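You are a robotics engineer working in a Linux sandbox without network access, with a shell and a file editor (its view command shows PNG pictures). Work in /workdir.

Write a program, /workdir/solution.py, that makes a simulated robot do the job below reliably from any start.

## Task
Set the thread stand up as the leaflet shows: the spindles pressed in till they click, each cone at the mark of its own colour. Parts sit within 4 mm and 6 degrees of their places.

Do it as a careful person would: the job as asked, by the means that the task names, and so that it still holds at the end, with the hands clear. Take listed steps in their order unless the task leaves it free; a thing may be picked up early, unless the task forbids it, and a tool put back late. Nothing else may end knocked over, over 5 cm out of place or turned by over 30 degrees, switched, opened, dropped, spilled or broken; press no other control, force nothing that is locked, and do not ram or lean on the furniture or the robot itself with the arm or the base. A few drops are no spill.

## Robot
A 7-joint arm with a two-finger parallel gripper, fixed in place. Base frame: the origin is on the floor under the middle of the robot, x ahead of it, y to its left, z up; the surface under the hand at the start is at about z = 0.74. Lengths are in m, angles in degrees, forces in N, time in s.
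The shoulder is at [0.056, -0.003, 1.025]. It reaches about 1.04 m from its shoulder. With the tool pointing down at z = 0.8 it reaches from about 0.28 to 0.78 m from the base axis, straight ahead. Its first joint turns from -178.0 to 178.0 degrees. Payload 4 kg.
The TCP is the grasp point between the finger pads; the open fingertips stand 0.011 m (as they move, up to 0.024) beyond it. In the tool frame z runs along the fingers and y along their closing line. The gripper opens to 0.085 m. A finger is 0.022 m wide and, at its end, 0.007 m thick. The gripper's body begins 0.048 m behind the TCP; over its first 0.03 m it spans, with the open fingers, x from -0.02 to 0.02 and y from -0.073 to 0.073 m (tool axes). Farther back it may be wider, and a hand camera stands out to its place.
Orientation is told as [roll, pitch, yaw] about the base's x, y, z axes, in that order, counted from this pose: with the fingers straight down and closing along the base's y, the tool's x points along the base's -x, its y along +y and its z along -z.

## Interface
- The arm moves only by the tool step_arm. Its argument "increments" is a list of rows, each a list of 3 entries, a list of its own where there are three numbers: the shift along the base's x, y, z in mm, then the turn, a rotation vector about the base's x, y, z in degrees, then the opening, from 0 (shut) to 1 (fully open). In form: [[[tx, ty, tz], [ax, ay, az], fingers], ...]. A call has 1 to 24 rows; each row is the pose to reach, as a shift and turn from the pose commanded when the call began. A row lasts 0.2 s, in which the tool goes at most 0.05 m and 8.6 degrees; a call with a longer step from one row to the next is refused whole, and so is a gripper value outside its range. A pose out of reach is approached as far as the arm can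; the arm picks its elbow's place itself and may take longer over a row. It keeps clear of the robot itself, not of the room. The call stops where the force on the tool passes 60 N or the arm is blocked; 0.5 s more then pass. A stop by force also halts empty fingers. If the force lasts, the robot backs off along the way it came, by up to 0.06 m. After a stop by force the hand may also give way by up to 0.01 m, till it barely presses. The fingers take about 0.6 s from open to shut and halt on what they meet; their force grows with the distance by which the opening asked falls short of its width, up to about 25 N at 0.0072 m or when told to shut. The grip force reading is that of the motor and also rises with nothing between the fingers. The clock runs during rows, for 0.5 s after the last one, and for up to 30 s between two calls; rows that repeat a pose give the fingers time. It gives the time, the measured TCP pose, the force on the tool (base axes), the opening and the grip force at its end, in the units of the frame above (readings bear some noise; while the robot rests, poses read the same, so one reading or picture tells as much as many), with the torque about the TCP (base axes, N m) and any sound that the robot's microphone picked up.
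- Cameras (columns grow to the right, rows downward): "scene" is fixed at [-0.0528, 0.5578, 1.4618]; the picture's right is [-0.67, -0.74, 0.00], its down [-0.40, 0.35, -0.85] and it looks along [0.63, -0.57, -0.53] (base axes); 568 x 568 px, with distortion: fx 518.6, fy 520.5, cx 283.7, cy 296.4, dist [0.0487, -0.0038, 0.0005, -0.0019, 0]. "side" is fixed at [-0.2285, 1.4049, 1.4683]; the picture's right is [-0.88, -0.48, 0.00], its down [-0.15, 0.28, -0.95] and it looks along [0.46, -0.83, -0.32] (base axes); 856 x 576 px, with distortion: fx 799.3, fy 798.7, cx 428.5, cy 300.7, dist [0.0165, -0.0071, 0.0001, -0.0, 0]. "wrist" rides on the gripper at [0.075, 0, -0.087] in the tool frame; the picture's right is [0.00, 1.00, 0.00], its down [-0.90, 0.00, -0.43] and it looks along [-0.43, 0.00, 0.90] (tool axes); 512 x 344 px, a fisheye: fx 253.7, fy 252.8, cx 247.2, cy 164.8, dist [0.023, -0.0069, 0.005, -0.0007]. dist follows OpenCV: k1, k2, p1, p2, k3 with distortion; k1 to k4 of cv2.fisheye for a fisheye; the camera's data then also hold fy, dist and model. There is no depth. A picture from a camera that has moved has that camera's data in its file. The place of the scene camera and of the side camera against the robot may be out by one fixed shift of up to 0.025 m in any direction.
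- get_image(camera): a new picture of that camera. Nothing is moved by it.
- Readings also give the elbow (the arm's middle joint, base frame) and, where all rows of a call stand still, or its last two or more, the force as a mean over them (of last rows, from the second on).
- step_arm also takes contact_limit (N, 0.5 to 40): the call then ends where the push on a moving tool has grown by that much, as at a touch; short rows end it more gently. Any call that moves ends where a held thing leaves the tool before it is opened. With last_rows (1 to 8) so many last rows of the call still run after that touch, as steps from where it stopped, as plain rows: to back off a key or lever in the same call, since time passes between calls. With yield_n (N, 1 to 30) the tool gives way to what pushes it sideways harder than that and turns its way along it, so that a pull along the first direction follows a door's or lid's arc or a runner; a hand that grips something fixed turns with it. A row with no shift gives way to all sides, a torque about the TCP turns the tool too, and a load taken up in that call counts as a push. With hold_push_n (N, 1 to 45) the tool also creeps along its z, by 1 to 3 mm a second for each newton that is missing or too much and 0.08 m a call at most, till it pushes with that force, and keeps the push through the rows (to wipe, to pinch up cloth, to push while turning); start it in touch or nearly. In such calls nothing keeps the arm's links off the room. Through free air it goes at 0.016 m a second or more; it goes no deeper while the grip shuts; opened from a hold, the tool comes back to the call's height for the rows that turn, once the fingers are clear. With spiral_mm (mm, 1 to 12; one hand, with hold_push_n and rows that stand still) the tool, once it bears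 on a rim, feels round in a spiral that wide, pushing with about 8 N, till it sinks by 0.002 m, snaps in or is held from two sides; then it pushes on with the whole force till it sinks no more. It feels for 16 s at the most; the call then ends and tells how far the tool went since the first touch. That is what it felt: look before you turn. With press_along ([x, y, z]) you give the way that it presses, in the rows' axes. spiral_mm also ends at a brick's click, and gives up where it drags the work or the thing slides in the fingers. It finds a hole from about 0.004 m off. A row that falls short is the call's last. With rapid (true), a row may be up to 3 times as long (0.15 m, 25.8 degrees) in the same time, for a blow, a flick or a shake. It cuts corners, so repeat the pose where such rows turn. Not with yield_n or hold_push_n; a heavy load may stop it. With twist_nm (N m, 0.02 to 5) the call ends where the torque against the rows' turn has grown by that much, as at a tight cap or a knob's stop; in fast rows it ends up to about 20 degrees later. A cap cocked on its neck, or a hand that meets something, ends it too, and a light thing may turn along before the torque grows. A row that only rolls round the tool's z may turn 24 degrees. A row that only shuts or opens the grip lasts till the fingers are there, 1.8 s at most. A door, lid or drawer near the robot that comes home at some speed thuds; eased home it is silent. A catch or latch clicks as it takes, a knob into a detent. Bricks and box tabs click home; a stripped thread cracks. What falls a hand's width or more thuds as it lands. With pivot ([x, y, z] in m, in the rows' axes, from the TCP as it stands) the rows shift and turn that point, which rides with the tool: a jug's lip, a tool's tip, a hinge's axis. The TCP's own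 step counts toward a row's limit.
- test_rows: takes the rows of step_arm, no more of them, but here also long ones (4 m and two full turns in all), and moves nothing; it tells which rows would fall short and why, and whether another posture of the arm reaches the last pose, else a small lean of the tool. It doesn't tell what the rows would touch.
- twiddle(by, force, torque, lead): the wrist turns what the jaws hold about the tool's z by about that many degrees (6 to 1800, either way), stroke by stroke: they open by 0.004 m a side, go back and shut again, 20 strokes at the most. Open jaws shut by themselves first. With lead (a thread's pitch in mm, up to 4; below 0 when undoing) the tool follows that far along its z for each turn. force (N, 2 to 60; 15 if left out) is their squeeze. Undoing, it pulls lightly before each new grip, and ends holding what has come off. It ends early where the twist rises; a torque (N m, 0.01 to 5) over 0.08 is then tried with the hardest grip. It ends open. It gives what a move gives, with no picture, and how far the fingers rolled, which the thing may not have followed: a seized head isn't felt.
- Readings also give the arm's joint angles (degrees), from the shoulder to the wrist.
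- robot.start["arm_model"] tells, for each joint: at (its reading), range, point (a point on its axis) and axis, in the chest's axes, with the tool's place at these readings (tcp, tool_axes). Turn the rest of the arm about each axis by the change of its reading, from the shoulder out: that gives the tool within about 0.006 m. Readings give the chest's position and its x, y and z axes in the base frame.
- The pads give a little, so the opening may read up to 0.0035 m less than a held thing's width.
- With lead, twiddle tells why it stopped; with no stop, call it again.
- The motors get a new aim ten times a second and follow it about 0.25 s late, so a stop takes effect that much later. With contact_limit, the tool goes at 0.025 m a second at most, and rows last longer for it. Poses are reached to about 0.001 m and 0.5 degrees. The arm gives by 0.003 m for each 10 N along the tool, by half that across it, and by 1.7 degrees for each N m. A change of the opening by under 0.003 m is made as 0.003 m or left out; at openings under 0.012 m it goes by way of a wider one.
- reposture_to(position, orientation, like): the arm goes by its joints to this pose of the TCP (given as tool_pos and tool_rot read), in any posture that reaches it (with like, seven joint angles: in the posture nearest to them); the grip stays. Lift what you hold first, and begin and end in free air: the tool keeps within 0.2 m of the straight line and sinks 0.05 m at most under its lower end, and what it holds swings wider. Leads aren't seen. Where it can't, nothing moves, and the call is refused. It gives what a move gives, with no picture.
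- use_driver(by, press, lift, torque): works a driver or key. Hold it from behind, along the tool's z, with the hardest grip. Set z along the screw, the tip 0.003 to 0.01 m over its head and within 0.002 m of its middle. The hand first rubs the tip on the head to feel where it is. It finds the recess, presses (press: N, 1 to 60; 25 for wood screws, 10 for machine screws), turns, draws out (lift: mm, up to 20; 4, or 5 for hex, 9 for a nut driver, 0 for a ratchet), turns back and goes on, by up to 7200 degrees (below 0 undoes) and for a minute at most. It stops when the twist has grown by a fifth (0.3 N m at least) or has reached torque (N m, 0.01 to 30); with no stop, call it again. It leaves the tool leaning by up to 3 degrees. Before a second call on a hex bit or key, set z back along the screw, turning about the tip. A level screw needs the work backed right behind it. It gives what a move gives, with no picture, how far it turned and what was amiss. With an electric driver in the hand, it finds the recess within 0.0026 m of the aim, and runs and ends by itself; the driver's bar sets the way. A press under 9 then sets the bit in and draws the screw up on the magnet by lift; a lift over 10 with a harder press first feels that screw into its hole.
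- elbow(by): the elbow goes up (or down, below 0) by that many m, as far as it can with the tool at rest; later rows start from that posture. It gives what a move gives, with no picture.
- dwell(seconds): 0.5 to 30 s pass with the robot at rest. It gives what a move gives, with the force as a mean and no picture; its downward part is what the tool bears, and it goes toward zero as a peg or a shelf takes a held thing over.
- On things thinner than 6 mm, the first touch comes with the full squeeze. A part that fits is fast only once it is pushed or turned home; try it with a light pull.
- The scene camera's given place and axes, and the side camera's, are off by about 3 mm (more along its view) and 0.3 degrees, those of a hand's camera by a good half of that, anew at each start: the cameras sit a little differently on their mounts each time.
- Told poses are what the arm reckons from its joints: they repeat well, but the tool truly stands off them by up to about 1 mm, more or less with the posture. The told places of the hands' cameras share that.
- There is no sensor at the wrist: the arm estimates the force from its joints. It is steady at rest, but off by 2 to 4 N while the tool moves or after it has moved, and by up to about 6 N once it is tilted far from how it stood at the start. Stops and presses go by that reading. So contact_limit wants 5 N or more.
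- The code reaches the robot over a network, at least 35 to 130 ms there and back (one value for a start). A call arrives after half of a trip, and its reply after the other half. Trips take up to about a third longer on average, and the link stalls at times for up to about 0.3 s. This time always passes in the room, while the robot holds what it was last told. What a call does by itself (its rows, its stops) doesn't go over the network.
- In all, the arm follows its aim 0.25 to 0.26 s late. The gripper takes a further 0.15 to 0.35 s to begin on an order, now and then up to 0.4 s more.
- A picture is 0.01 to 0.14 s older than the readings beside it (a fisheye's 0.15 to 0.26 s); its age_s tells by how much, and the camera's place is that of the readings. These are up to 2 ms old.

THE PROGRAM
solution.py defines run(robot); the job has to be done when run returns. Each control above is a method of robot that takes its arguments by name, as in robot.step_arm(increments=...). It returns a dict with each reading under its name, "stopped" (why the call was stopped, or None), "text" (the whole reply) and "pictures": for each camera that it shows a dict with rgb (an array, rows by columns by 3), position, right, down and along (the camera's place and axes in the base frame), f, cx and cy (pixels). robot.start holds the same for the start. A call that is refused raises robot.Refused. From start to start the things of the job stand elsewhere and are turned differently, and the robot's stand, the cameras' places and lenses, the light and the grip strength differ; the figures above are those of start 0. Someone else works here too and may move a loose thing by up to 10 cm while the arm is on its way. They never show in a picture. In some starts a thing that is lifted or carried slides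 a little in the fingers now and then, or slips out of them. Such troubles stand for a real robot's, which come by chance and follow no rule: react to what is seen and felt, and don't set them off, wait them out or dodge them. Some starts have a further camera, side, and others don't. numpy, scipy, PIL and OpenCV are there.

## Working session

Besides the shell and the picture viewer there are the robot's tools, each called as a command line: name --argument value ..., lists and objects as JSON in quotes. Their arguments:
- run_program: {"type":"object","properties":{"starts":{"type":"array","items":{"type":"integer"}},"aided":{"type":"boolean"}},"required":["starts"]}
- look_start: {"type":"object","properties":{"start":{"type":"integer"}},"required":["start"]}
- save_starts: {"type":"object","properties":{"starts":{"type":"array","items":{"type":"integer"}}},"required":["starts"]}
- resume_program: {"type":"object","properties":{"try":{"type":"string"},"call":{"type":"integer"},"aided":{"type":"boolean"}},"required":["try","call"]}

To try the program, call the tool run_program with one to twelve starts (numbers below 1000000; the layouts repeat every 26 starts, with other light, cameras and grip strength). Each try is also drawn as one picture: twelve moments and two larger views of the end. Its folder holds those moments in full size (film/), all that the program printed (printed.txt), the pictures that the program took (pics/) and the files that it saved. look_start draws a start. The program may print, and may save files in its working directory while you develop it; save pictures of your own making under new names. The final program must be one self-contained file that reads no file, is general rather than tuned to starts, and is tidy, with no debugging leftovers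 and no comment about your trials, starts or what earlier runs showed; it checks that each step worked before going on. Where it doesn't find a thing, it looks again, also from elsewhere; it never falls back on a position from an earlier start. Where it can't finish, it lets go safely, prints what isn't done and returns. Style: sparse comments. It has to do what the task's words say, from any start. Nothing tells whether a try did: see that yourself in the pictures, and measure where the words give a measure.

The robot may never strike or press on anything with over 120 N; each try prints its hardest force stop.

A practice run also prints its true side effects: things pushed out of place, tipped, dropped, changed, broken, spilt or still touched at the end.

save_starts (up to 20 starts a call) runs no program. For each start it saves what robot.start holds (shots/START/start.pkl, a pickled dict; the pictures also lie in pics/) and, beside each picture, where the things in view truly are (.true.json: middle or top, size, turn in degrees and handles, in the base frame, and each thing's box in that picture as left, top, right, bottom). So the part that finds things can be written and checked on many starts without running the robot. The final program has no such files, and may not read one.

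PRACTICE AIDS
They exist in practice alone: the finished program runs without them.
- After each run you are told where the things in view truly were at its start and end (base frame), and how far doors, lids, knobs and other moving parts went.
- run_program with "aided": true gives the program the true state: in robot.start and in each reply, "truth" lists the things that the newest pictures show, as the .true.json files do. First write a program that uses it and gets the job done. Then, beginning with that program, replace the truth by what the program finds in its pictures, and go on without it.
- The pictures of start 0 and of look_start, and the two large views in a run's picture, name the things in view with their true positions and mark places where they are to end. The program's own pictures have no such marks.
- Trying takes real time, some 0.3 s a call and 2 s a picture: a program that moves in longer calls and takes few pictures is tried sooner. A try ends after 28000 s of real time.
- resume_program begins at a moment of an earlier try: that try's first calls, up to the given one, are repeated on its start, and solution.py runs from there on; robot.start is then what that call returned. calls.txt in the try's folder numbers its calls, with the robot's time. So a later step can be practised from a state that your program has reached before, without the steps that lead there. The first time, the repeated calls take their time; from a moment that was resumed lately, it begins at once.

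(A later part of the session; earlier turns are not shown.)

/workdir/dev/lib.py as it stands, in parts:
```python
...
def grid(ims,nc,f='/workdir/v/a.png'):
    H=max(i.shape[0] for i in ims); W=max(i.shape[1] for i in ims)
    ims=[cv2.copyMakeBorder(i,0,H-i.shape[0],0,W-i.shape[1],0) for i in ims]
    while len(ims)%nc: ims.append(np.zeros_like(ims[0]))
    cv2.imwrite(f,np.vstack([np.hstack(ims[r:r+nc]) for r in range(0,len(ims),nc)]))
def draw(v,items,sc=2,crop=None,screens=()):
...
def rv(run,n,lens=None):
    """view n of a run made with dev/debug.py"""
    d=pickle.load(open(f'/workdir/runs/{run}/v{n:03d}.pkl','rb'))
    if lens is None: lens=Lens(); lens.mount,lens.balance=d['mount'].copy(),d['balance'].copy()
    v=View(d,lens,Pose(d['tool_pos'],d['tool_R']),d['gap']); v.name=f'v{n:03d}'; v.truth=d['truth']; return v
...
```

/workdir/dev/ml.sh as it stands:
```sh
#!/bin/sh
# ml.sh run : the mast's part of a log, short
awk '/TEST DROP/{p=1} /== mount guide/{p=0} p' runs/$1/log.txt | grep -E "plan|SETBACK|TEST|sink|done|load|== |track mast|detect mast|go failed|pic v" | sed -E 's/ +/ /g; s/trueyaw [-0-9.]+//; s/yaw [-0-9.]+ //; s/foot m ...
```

View /workdir/v/a.png

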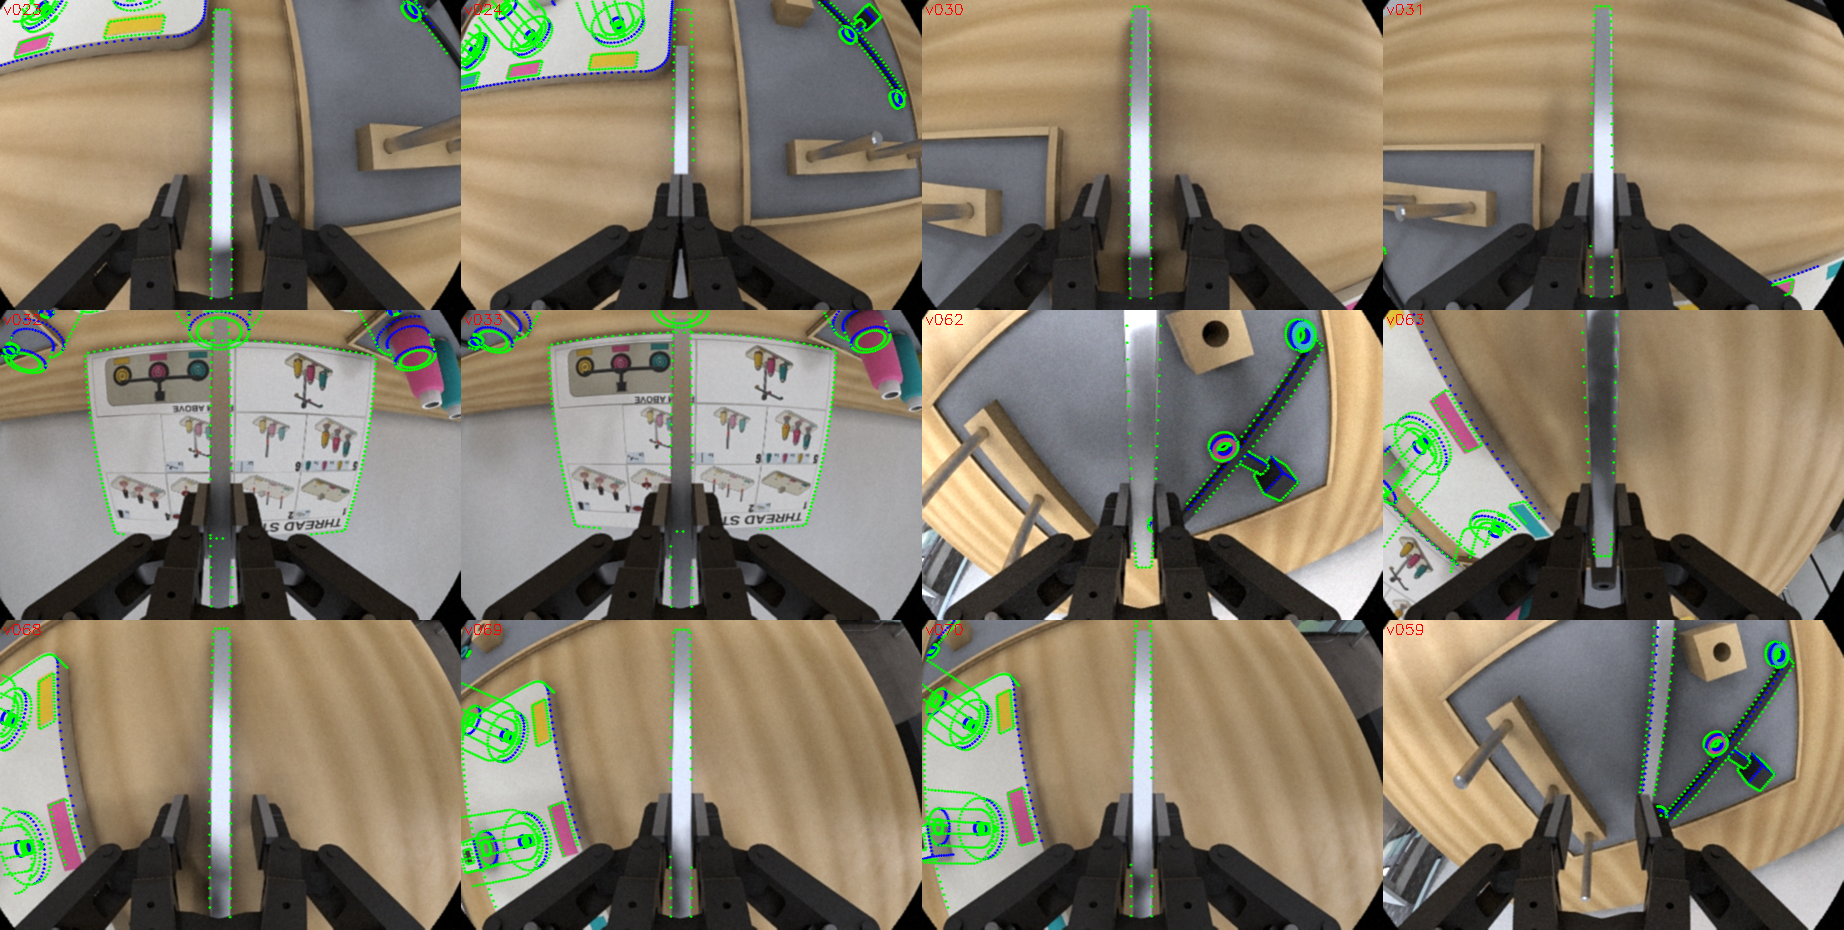

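```bash
cd /workdir && dev/ml.sh 032_start374 130 | grep -v "== search\|== mount\|go failed\|sink from\|detect mast None" | sed -n 14,70p; for r in 365 366 368; do echo == $r; grep -B12 "SETBACK the fingers missed\|SETBACK the way down\|load False" runs/032_start$r/log.txt | grep -A12 "track mast" | grep "#.*step\|load False\|SETBACK" | cut -c1-150 | head -12; done
```

```text
v028  plan mast lean 30 h 0.23 open 0.036 at 674.6,-100.7,885.0 tilt 0.3 ERR 0.6,-0.7,-0.0 truetilt 0 
v030  track mast proof 0.57 by 0.54,0.65 at 676.2,-100.6,884.1 tilt 0.3 ERR 2.2,-0.6,-0.9 truetilt 0  
v031  track mast proof 0.55 by 0.53,0.53,0.66 at 675.6,-100.3,885.5 tilt 0.5 ERR 1.6,-0.3,0.5 truetilt 0  
v032  load True sup 0.50 mv -0.2,-0.1,0.4 at 674.3,-100.9,942.5 tilt 0.3 ERR 0.3,0.1,0.5 truetilt 0  foot 674.4,-100.2,817.5
v032 !! TEST DROP mast 601.5,-358.4,1031.5
v033  load False sup 0.50 mv -0.2,-0.1,0.4 at 603.5,-342.0,977.2 tilt 9.2 ERR 61.5,142.0,218.2 truetilt 91  foot 605.4,-322.0,853.
v033 !! SETBACK the mast slipped from the fingers call 134
v036  detect mast at 543.0,-483.4,756.6 tilt 89.1 head 98 ERR 1.0,0.6,-2.4 truetilt 91 
v036  plan mast lean 105 h 0.23 open 0.036 at 543.0,-483.4,756.6 tilt 89.1 head 98 ERR 1.0,0.6,-2.4 truetilt 91 
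v038  track mast proof 0.79 by 0.80,0.78 at 542.8,-483.9,756.1 tilt 90.0 head 97 ERR 0.8,0.1,-2.9 truetilt 91  
v039  track mast proof 0.76 by 0.77,0.75,0.76 at 542.5,-483.6,757.1 tilt 89.8 head 98 ERR 0.5,0.4,-1.9 truetilt 91  
v040  load True sup 0.44 mv -0.3,-0.4,0.2 at 543.6,-484.0,806.5 tilt 89.9 head -83 ERR -0.4,0.0,-2.5 truetilt 91  foot 527.4,-360.
v040 == park call 158
v041  load True sup 0.44 mv 0.0,0.0,0.0 at 402.8,-57.7,777.3 tilt 84.6 head 85 ERR -2.2,-27.7,-6.7 truetilt 86  foot 391.9,-181.7,
v041  done Seat(kind='mast', slot=None) False clicked False
v041  plan mast lean 65 h 0.125 open 0.036 at 402.5,-58.2,736.9 tilt 84.9 head 85 ERR -2.5,-28.2,-47.1 truetilt 86 
v043  track mast proof 0.66 by 0.72,0.65 at 402.0,-57.9,743.6 tilt 89.9 head 85 ERR -3.0,-26.9,-2.4 truetilt 90  
v043  plan mast lean 55 h 0.125 open 0.036 at 402.0,-57.9,746.0 tilt 89.9 head 85 ERR -3.0,-26.9,0.0 truetilt 90 
v045  track mast proof 0.62 by 0.72,0.59 at 402.1,-57.7,746.0 tilt 90.9 head 85 ERR -2.9,-26.7,-0.0 truetilt 90  
v046  track mast proof 0.59 by 0.64,0.61,0.48 at 402.1,-57.4,745.8 tilt 91.2 head 85 ERR -2.9,-26.4,-0.2 truetilt 90  
v047  load True sup 0.52 mv 0.0,0.0,0.0 at 402.4,-60.8,797.1 tilt 89.1 head -96 ERR -2.6,-28.8,2.1 truetilt 90  foot 414.8,63.5,79
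v048  load True sup 0.73 mv 0.0,0.0,0.0 at 675.3,-102.2,926.6 tilt 0.9 ERR -2.7,-0.2,14.6 truetilt 179  foot 674.6,-104.0,801.6
v049  load True sup 0.74 mv 0.2,-1.6,-0.5 at 675.9,-101.9,926.5 tilt 1.0 ERR -2.1,0.1,14.5 truetilt 179  foot 677.0,-103.9,801.5
v049  sink True short -2.7
v051  track mast proof 0.10 by 0.20,0.07 at 675.4,-102.6,885.4 tilt 1.4 ERR -1.6,-2.6,92.4 truetilt 90  LOST
v051  track mast proof 0.06 by 0.06,0.06 at 683.4,-103.0,884.0 tilt 11.7 head 4 ERR 6.4,-3.0,91.0 truetilt 90  LOST
v053  track mast proof 0.15 by 0.18,0.15 at 674.1,-95.8,883.9 tilt 4.3 ERR -2.9,4.2,90.9 truetilt 90  LOST
v053  track mast proof 0.14 by 0.16,0.13 at 675.3,-97.0,883.7 tilt 5.8 ERR -1.7,3.0,90.7 truetilt 90  LOST
v053 !! SETBACK the mast does not sit right call 240
v056  detect mast at 631.2,88.3,759.0 tilt 84.0 head 171 ERR -45.8,188.3,-34.0 truetilt 90 
v056  plan mast lean 45 h 0.125 open 0.036 at 631.2,88.3,759.0 tilt 84.0 head 171 ERR -45.8,188.3,-34.0 truetilt 90 
v058  track mast proof 0.17 by 0.17,0.17 at 634.3,94.3,755.9 tilt 96.6 head 176 ERR -42.7,194.3,-37.1 truetilt 90  LOST
v058 !! SETBACK the mast is not where it was seen call 255
v073  detect mast at 822.6,82.7,871.3 tilt 2.7 ERR 145.6,182.7,78.3 truetilt 90 
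v073  plan mast lean 30 h 0.23 open 0.036 at 822.6,82.7,871.3 tilt 2.7 ERR 145.6,182.7,78.3 truetilt 90 
v075  track mast proof 0.11 by 0.12,0.11 at 826.7,83.8,870.3 tilt 5.5 ERR 149.7,183.8,77.3 truetilt 90  LOST
v075 !! SETBACK the mast is not where it was seen call 298
v093  detect mast at 488.3,231.5,764.1 tilt 93.4 head 79 ERR -188.7,331.5,-28.9 truetilt 90 
v093  plan mast lean 50 h 0.125 open 0.026999999999999996 at 488.3,231.5,764.1 tilt 93.4 head 79 ERR -188.7,331.5,-28.9 truetilt 9
v095  track mast proof 0.06 by 0.06,0.07 at 491.0,240.3,748.6 tilt 92.1 head 78 ERR -186.0,340.3,-44.4 truetilt 90  LOST
v095 !! SETBACK the mast is not where it was seen call 342
v104  detect mast at 739.4,-408.6,748.3 tilt 89.7 head 103 ERR 62.4,-308.6,-44.7 truetilt 90 
v104  plan mast lean 55 h 0.125 open 0.036 at 739.4,-408.6,748.3 tilt 89.7 head 103 ERR 62.4,-308.6,-44.7 truetilt 90 
v106  track mast proof 0.06 by 0.04,0.10 at 738.9,-398.7,746.0 tilt 88.8 head 103 ERR 61.9,-298.7,-47.0 truetilt 90  LOST
v106 !! SETBACK the mast is not where it was seen call 369
v109  detect mast at 754.5,-95.8,787.8 tilt 76.6 head -169 ERR 77.5,4.2,-5.2 truetilt 90 
v109  plan mast lean 55 h 0.125 open 0.036 at 754.5,-95.8,787.8 tilt 76.6 head -169 ERR 77.5,4.2,-5.2 truetilt 90 
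v111  track mast proof 0.21 by 0.05,0.52 at 750.4,-102.9,779.9 tilt 85.6 head 178 ERR 73.4,-2.9,-13.1 truetilt 90  
v111  plan mast lean 75 h 0.125 open 0.036 at 750.4,-102.9,779.9 tilt 85.6 head 178 ERR 73.4,-2.9,-13.1 truetilt 90 
v113  track mast proof 0.33 by 0.28,0.47 at 750.1,-101.1,790.9 tilt 95.1 head 178 ERR 73.1,-1.1,-2.1 truetilt 90  
v113  plan mast lean 80 h 0.125 open 0.036 at 750.1,-101.1,790.9 tilt 95.1 head 178 ERR 73.1,-1.1,-2.1 truetilt 90 
v115  track mast proof 0.34 by 0.29,0.48 at 751.3,-100.9,788.9 tilt 95.9 head 178 ERR 74.3,-0.9,-4.1 truetilt 90  
v116  track mast proof 0.38 by 0.30,0.50,0.36 at 750.7,-101.0,789.2 tilt 94.6 head 178 ERR 73.7,-1.0,-3.8 truetilt 90  
v117  load True sup 0.41 mv -0.1,-0.6,0.3 at 750.6,-100.3,839.4 tilt 95.8 head 178 ERR 73.6,-2.3,-3.6 truetilt 90  foot 875.0,-103
v117 == park call 401
v118  load True sup 0.43 mv 0.0,0.0,0.0 at 403.8,-104.7,799.9 tilt 86.7 head 74 ERR -22.2,-76.7,-15.1 truetilt 84  foot 368.4,-224
v118  done Seat(kind='mast', slot=None) False clicked False
== 365
      #39 t123 step 660.4,-433.1,975.8 r 0,-20,-4 F 0,-0,2 gap 12.0    
      #40 t125 step 660.1,-432.6,1034.0 r 0,-20,-4 F 0,-1,0 gap 12.0    
      #43 t129 step 600.2,-411.7,1028.8 r 1,-26,-5 F -0,1,1 gap 60.1    
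      #44 t130 step 599.9,-411.7,1078.5 r 1,-26,-4 F -0,-0,0 gap 60.1    
      #45 t132 step 599.8,-411.8,1078.5 r 1,-26,-4 F -0,-0,0 gap 0.0    
  load False sup 0.62 foot moved -1.4,0.4,-0.1 at 611.7,-410.4,973.8 tilt 6.1 yaw -4.2 ERR 115.7,-69.4,227.8 truetilt 90 trueyaw -1.0 foot 624.9,-409.
      #60 t157 step 506.5,-340.1,816.8 r 0,34,-1 F -1,-0,2 gap 36.4    
      #61 t160 step 506.3,-340.5,775.9 r 0,34,-1 F -0,-1,2 gap 36.9 {'contact_limit': 8}  stopped in row 2: the force on the tool changed by as much a
      #62 t161 step 506.4,-340.3,775.9 r 0,34,-1 F 0,-0,1 gap 36.4 {'contact_limit': 8}  stopped in row 1: the force on the tool changed by as much as
      #63 t162 step 506.5,-340.5,778.0 r 0,34,-1 F -0,-1,-0 gap 36.4    
      #65 t164 step 506.4,-340.5,777.9 r 0,34,-1 F -0,0,1 gap 0.0    
      #66 t165 step 506.4,-340.5,777.8 r 0,34,-1 F -0,0,1 gap 35.9    
== 366
      #127 t251 step 673.7,-100.6,991.4 r 0,-30,0 F 1,-0,2 gap 11.8    
      #128 t254 step 673.4,-100.7,1048.6 r 0,-30,0 F 2,-2,-2 gap 11.8 {'contact_limit': 8}   
      #131 t258 step 676.0,-354.0,1040.4 r -7,-24,3 F 0,-0,1 gap 59.9    
      #132 t259 step 675.8,-354.4,1090.0 r -7,-23,3 F -0,0,-0 gap 59.9    
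      #133 t261 step 675.6,-354.4,1090.3 r -7,-24,3 F 0,0,-0 gap 0.0    
  load False sup 0.49 foot moved -0.3,-1.0,0.3 at 664.2,-367.1,985.4 tilt 9.0 yaw -0.2 ERR -33.8,-122.1,232.4 truetilt 93 trueyaw 255.0 foot 650.9,-38
      #200 t373 step 476.8,-87.2,819.1 r 0,34,76 F -1,-1,0 gap 35.5    
      #201 t376 step 476.8,-87.0,765.6 r 0,34,76 F -2,1,4 gap 35.5 {'contact_limit': 8}   
      #203 t378 step 477.0,-86.7,766.6 r 0,34,76 F -2,0,5 gap 11.8    
      #204 t379 step 476.6,-87.5,814.9 r 0,34,76 F -0,1,1 gap 11.8    
      #207 t383 step 477.9,-86.7,942.5 r 0,34,76 F -2,-0,2 gap 0.0    
  load False sup 0.63 foot moved 0.0,0.0,0.0 at 477.3,-87.0,923.6 tilt 87.8 yaw 76.4 head 76 ERR -3.7,2.0,177.6 truetilt 90 trueyaw 80.0 foot 447.5,-2
== 368
      #44 t129 step 651.1,-270.1,977.4 r -0,-20,2 F -0,1,2 gap 11.9    
      #45 t131 step 651.2,-269.8,1035.4 r -0,-20,2 F -1,1,1 gap 11.9    
      #48 t135 step 640.7,-109.9,1030.9 r 9,-26,-1 F -2,-0,0 gap 60.5    
      #49 t136 step 640.3,-110.0,1081.5 r 9,-26,-1 F -1,-1,-1 gap 59.9    
      #50 t138 step 640.2,-110.1,1081.6 r 9,-26,-1 F -1,-1,-1 gap 0.0    
  load False sup 0.52 foot moved -0.6,0.4,0.4 at 652.5,-94.4,976.8 tilt 10.2 yaw 1.8 head -127 ERR 56.5,108.6,212.8 truetilt 92 trueyaw 236.0 foot 665
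      #192 t389 step 686.3,-212.1,842.6 r -0,10,-83 F -0,1,-1 gap 35.6    
      #193 t393 step 687.3,-211.4,774.0 r 0,9,-83 F 0,-0,0 gap 35.6 {'contact_limit': 8}  stopped in row 3: the force on the tool changed by as much a
      #194 t394 step 687.9,-211.3,773.9 r 0,9,-83 F -1,-0,2 gap 35.6 {'contact_limit': 8}  stopped in row 2: the force on the tool changed by as much 
      #195 t395 step 688.0,-211.3,776.0 r 0,9,-83 F -0,-0,1 gap 35.6    
      #197 t396 step 686.1,-212.1,776.0 r 0,9,-83 F -1,0,-0 gap 35.6    
      #198 t397 step 686.5,-212.3,775.4 r 0,9,-83 F -1,-0,1 gap 11.9    
```

```bash
cd /workdir && python3 - <<'EOF'
exec(open('/workdir/dev/lib.py').read())
ims=[]
for run,ns in (('032_start364',(84,85,86)),('032_start371',(18,19,20)),('032_start369',(18,19,20))):
    for n in ns: ims.append(draw(rv(run,n),[],1.15))
grid(ims,3)
EOF
```

```text
(no output)
```

View /workdir/v/a.png

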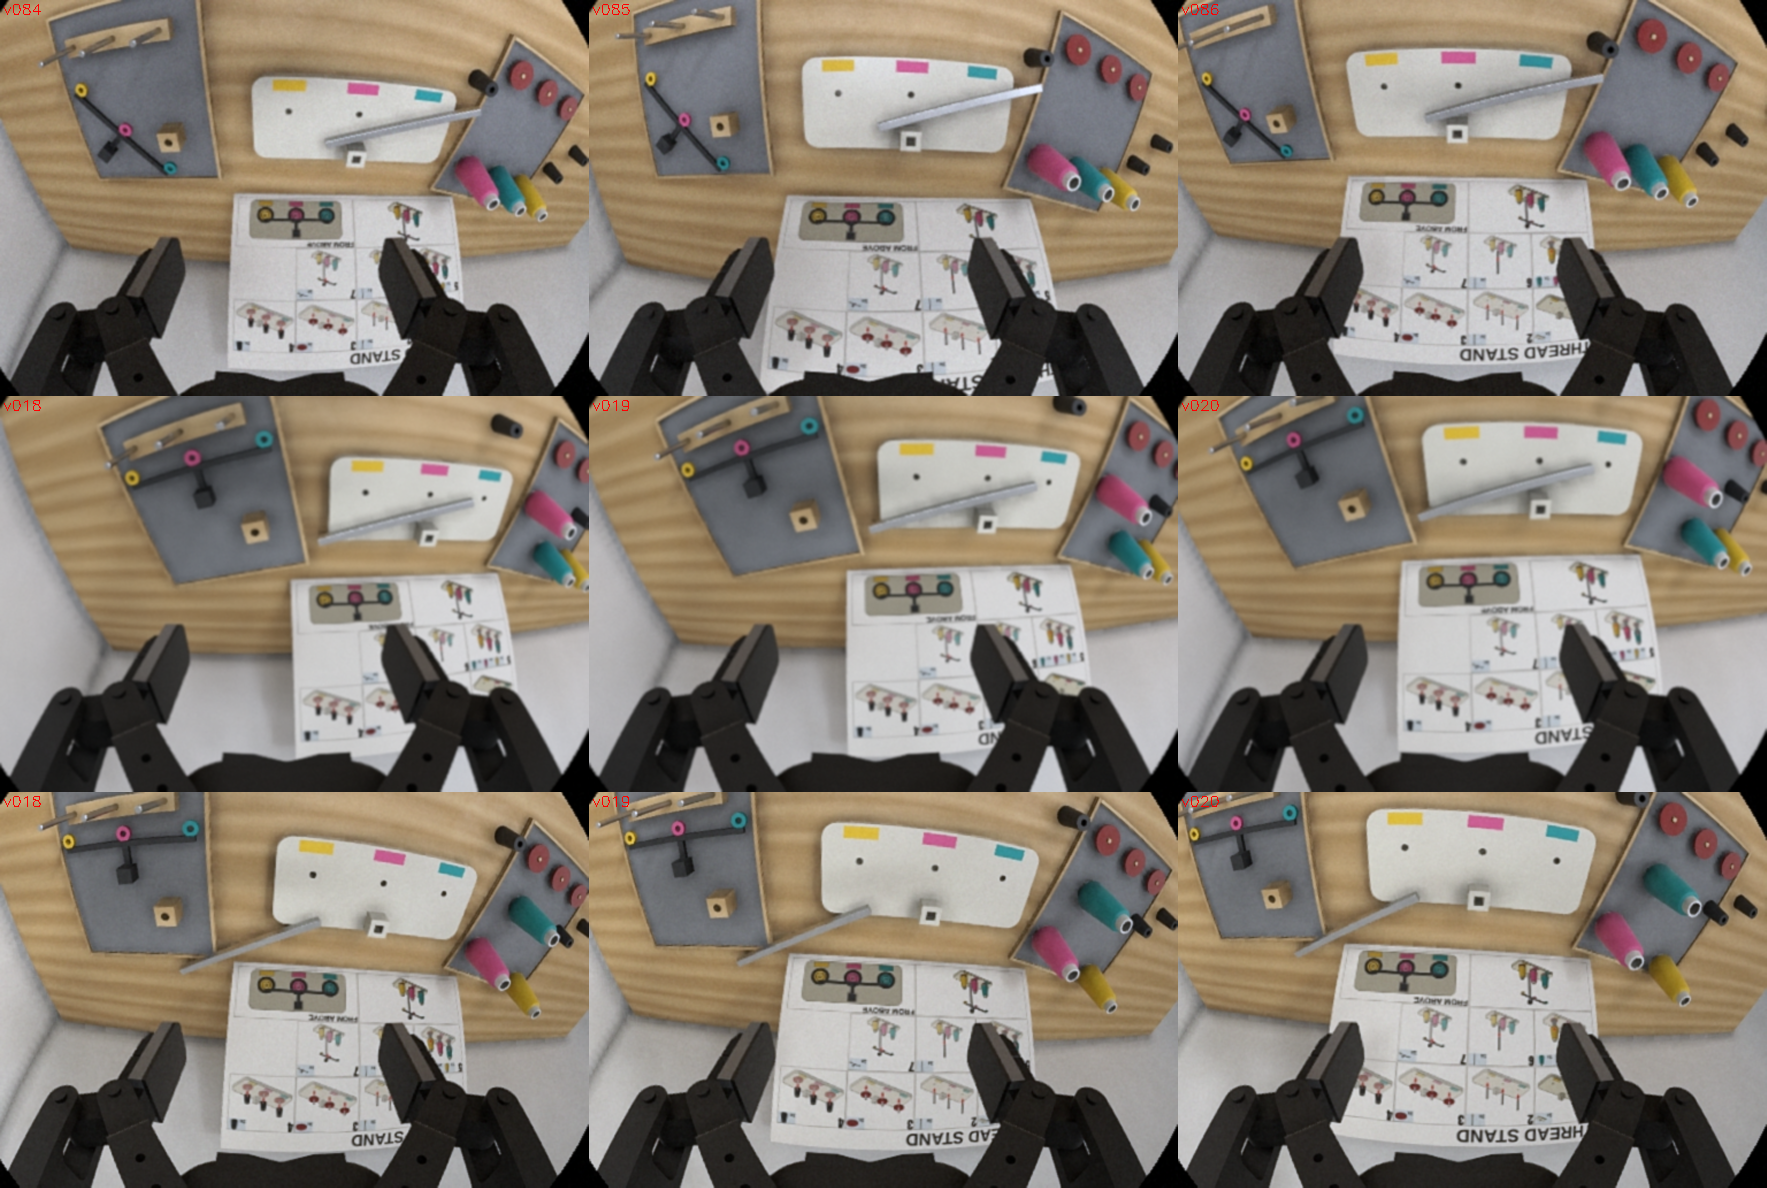

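```bash
cd /workdir && ls src dev && wc -l src/*.py && cat dev/build.sh
```

```text
dev:
base0.py
brief.sh
build.sh
camlib.py
debug.py
dims.py
edit.py
exp007.py
final_v1.py
gd.sh
kin.py
lens.pk
lib.py
m1.py
m2.py
mastviews.pk
ml.sh
mont.py
rel.py
shapes_dims_old.py
show.py
t1.py
t10.py
t11.py
t12.py
t13.py
t14.py
t15.py
t16.py
t17.py
t18.py
t19.py
t2.py
t20.py
t21.py
t22.py
t23.py
t24.py
t3.py
t30.py
t31.py
t32.py
t33.py
t34.py
t4.py
t40.py
t41.py
t42.py
t43.py
t44.py
t45.py
t46.py
t47.py
t48.py
t5.py
t50.py
t51.py
t52.py
t53.py
t54.py
t55.py
t56.py
t57.py
t6.py
t62.py
t63.py
t64.py
t65.py
t66.py
t67.py
t7.py
t70.py
t71.py
t72.py
t73.py
t74.py
t75.py
t8.py
t9.py
x_drag.py
x_drop.py
x_flat.py
x_gdrop.py
x_gdrop.tpl
x_long.py
x_mast.py
x_pad.py
x_short.py
x_swing.py
x_topple.py
z1.py

src:
10_geometry.py
20_view.py
30_shapes.py
40_fitting.py
50_finding.py
60_arm.py
70_planning.py
75_choices.py
80_bench.py
85_hand.py
90_job.py
  130 src/10_geometry.py
  148 src/20_view.py
  115 src/30_shapes.py
  127 src/40_fitting.py
  215 src/50_finding.py
  118 src/60_arm.py
  152 src/70_planning.py
  108 src/75_choices.py
  204 src/80_bench.py
  192 src/85_hand.py
  385 src/90_job.py
 1894 total
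#!/bin/sh
cd /workdir
if [ "$1" = final ]; then cat src/*.py > solution.py; else cat src/*.py dev/debug.py ${1:+dev/x_$1.py} > solution.py; fi
python3 -c "import ast;ast.parse(open('solution.py').read())" && wc -l solution.py
```

```bash
cd /workdir; ls runs 2>/dev/null | tail -30; ls
```

```text
027_start265
027_start268
027_start269
027_start274
027_start277
027_start280
027_start281
028_start269
029_start269
030_start269
031_start312
031_start313
031_start315
031_start318
031_start320
031_start321
031_start324
031_start326
031_start327
031_start329
031_start330
031_start332
032_start364
032_start365
032_start366
032_start367
032_start368
032_start369
032_start371
032_start374
dev
pics
runs
shots
solution.py
src
start0
tab.py
v
```

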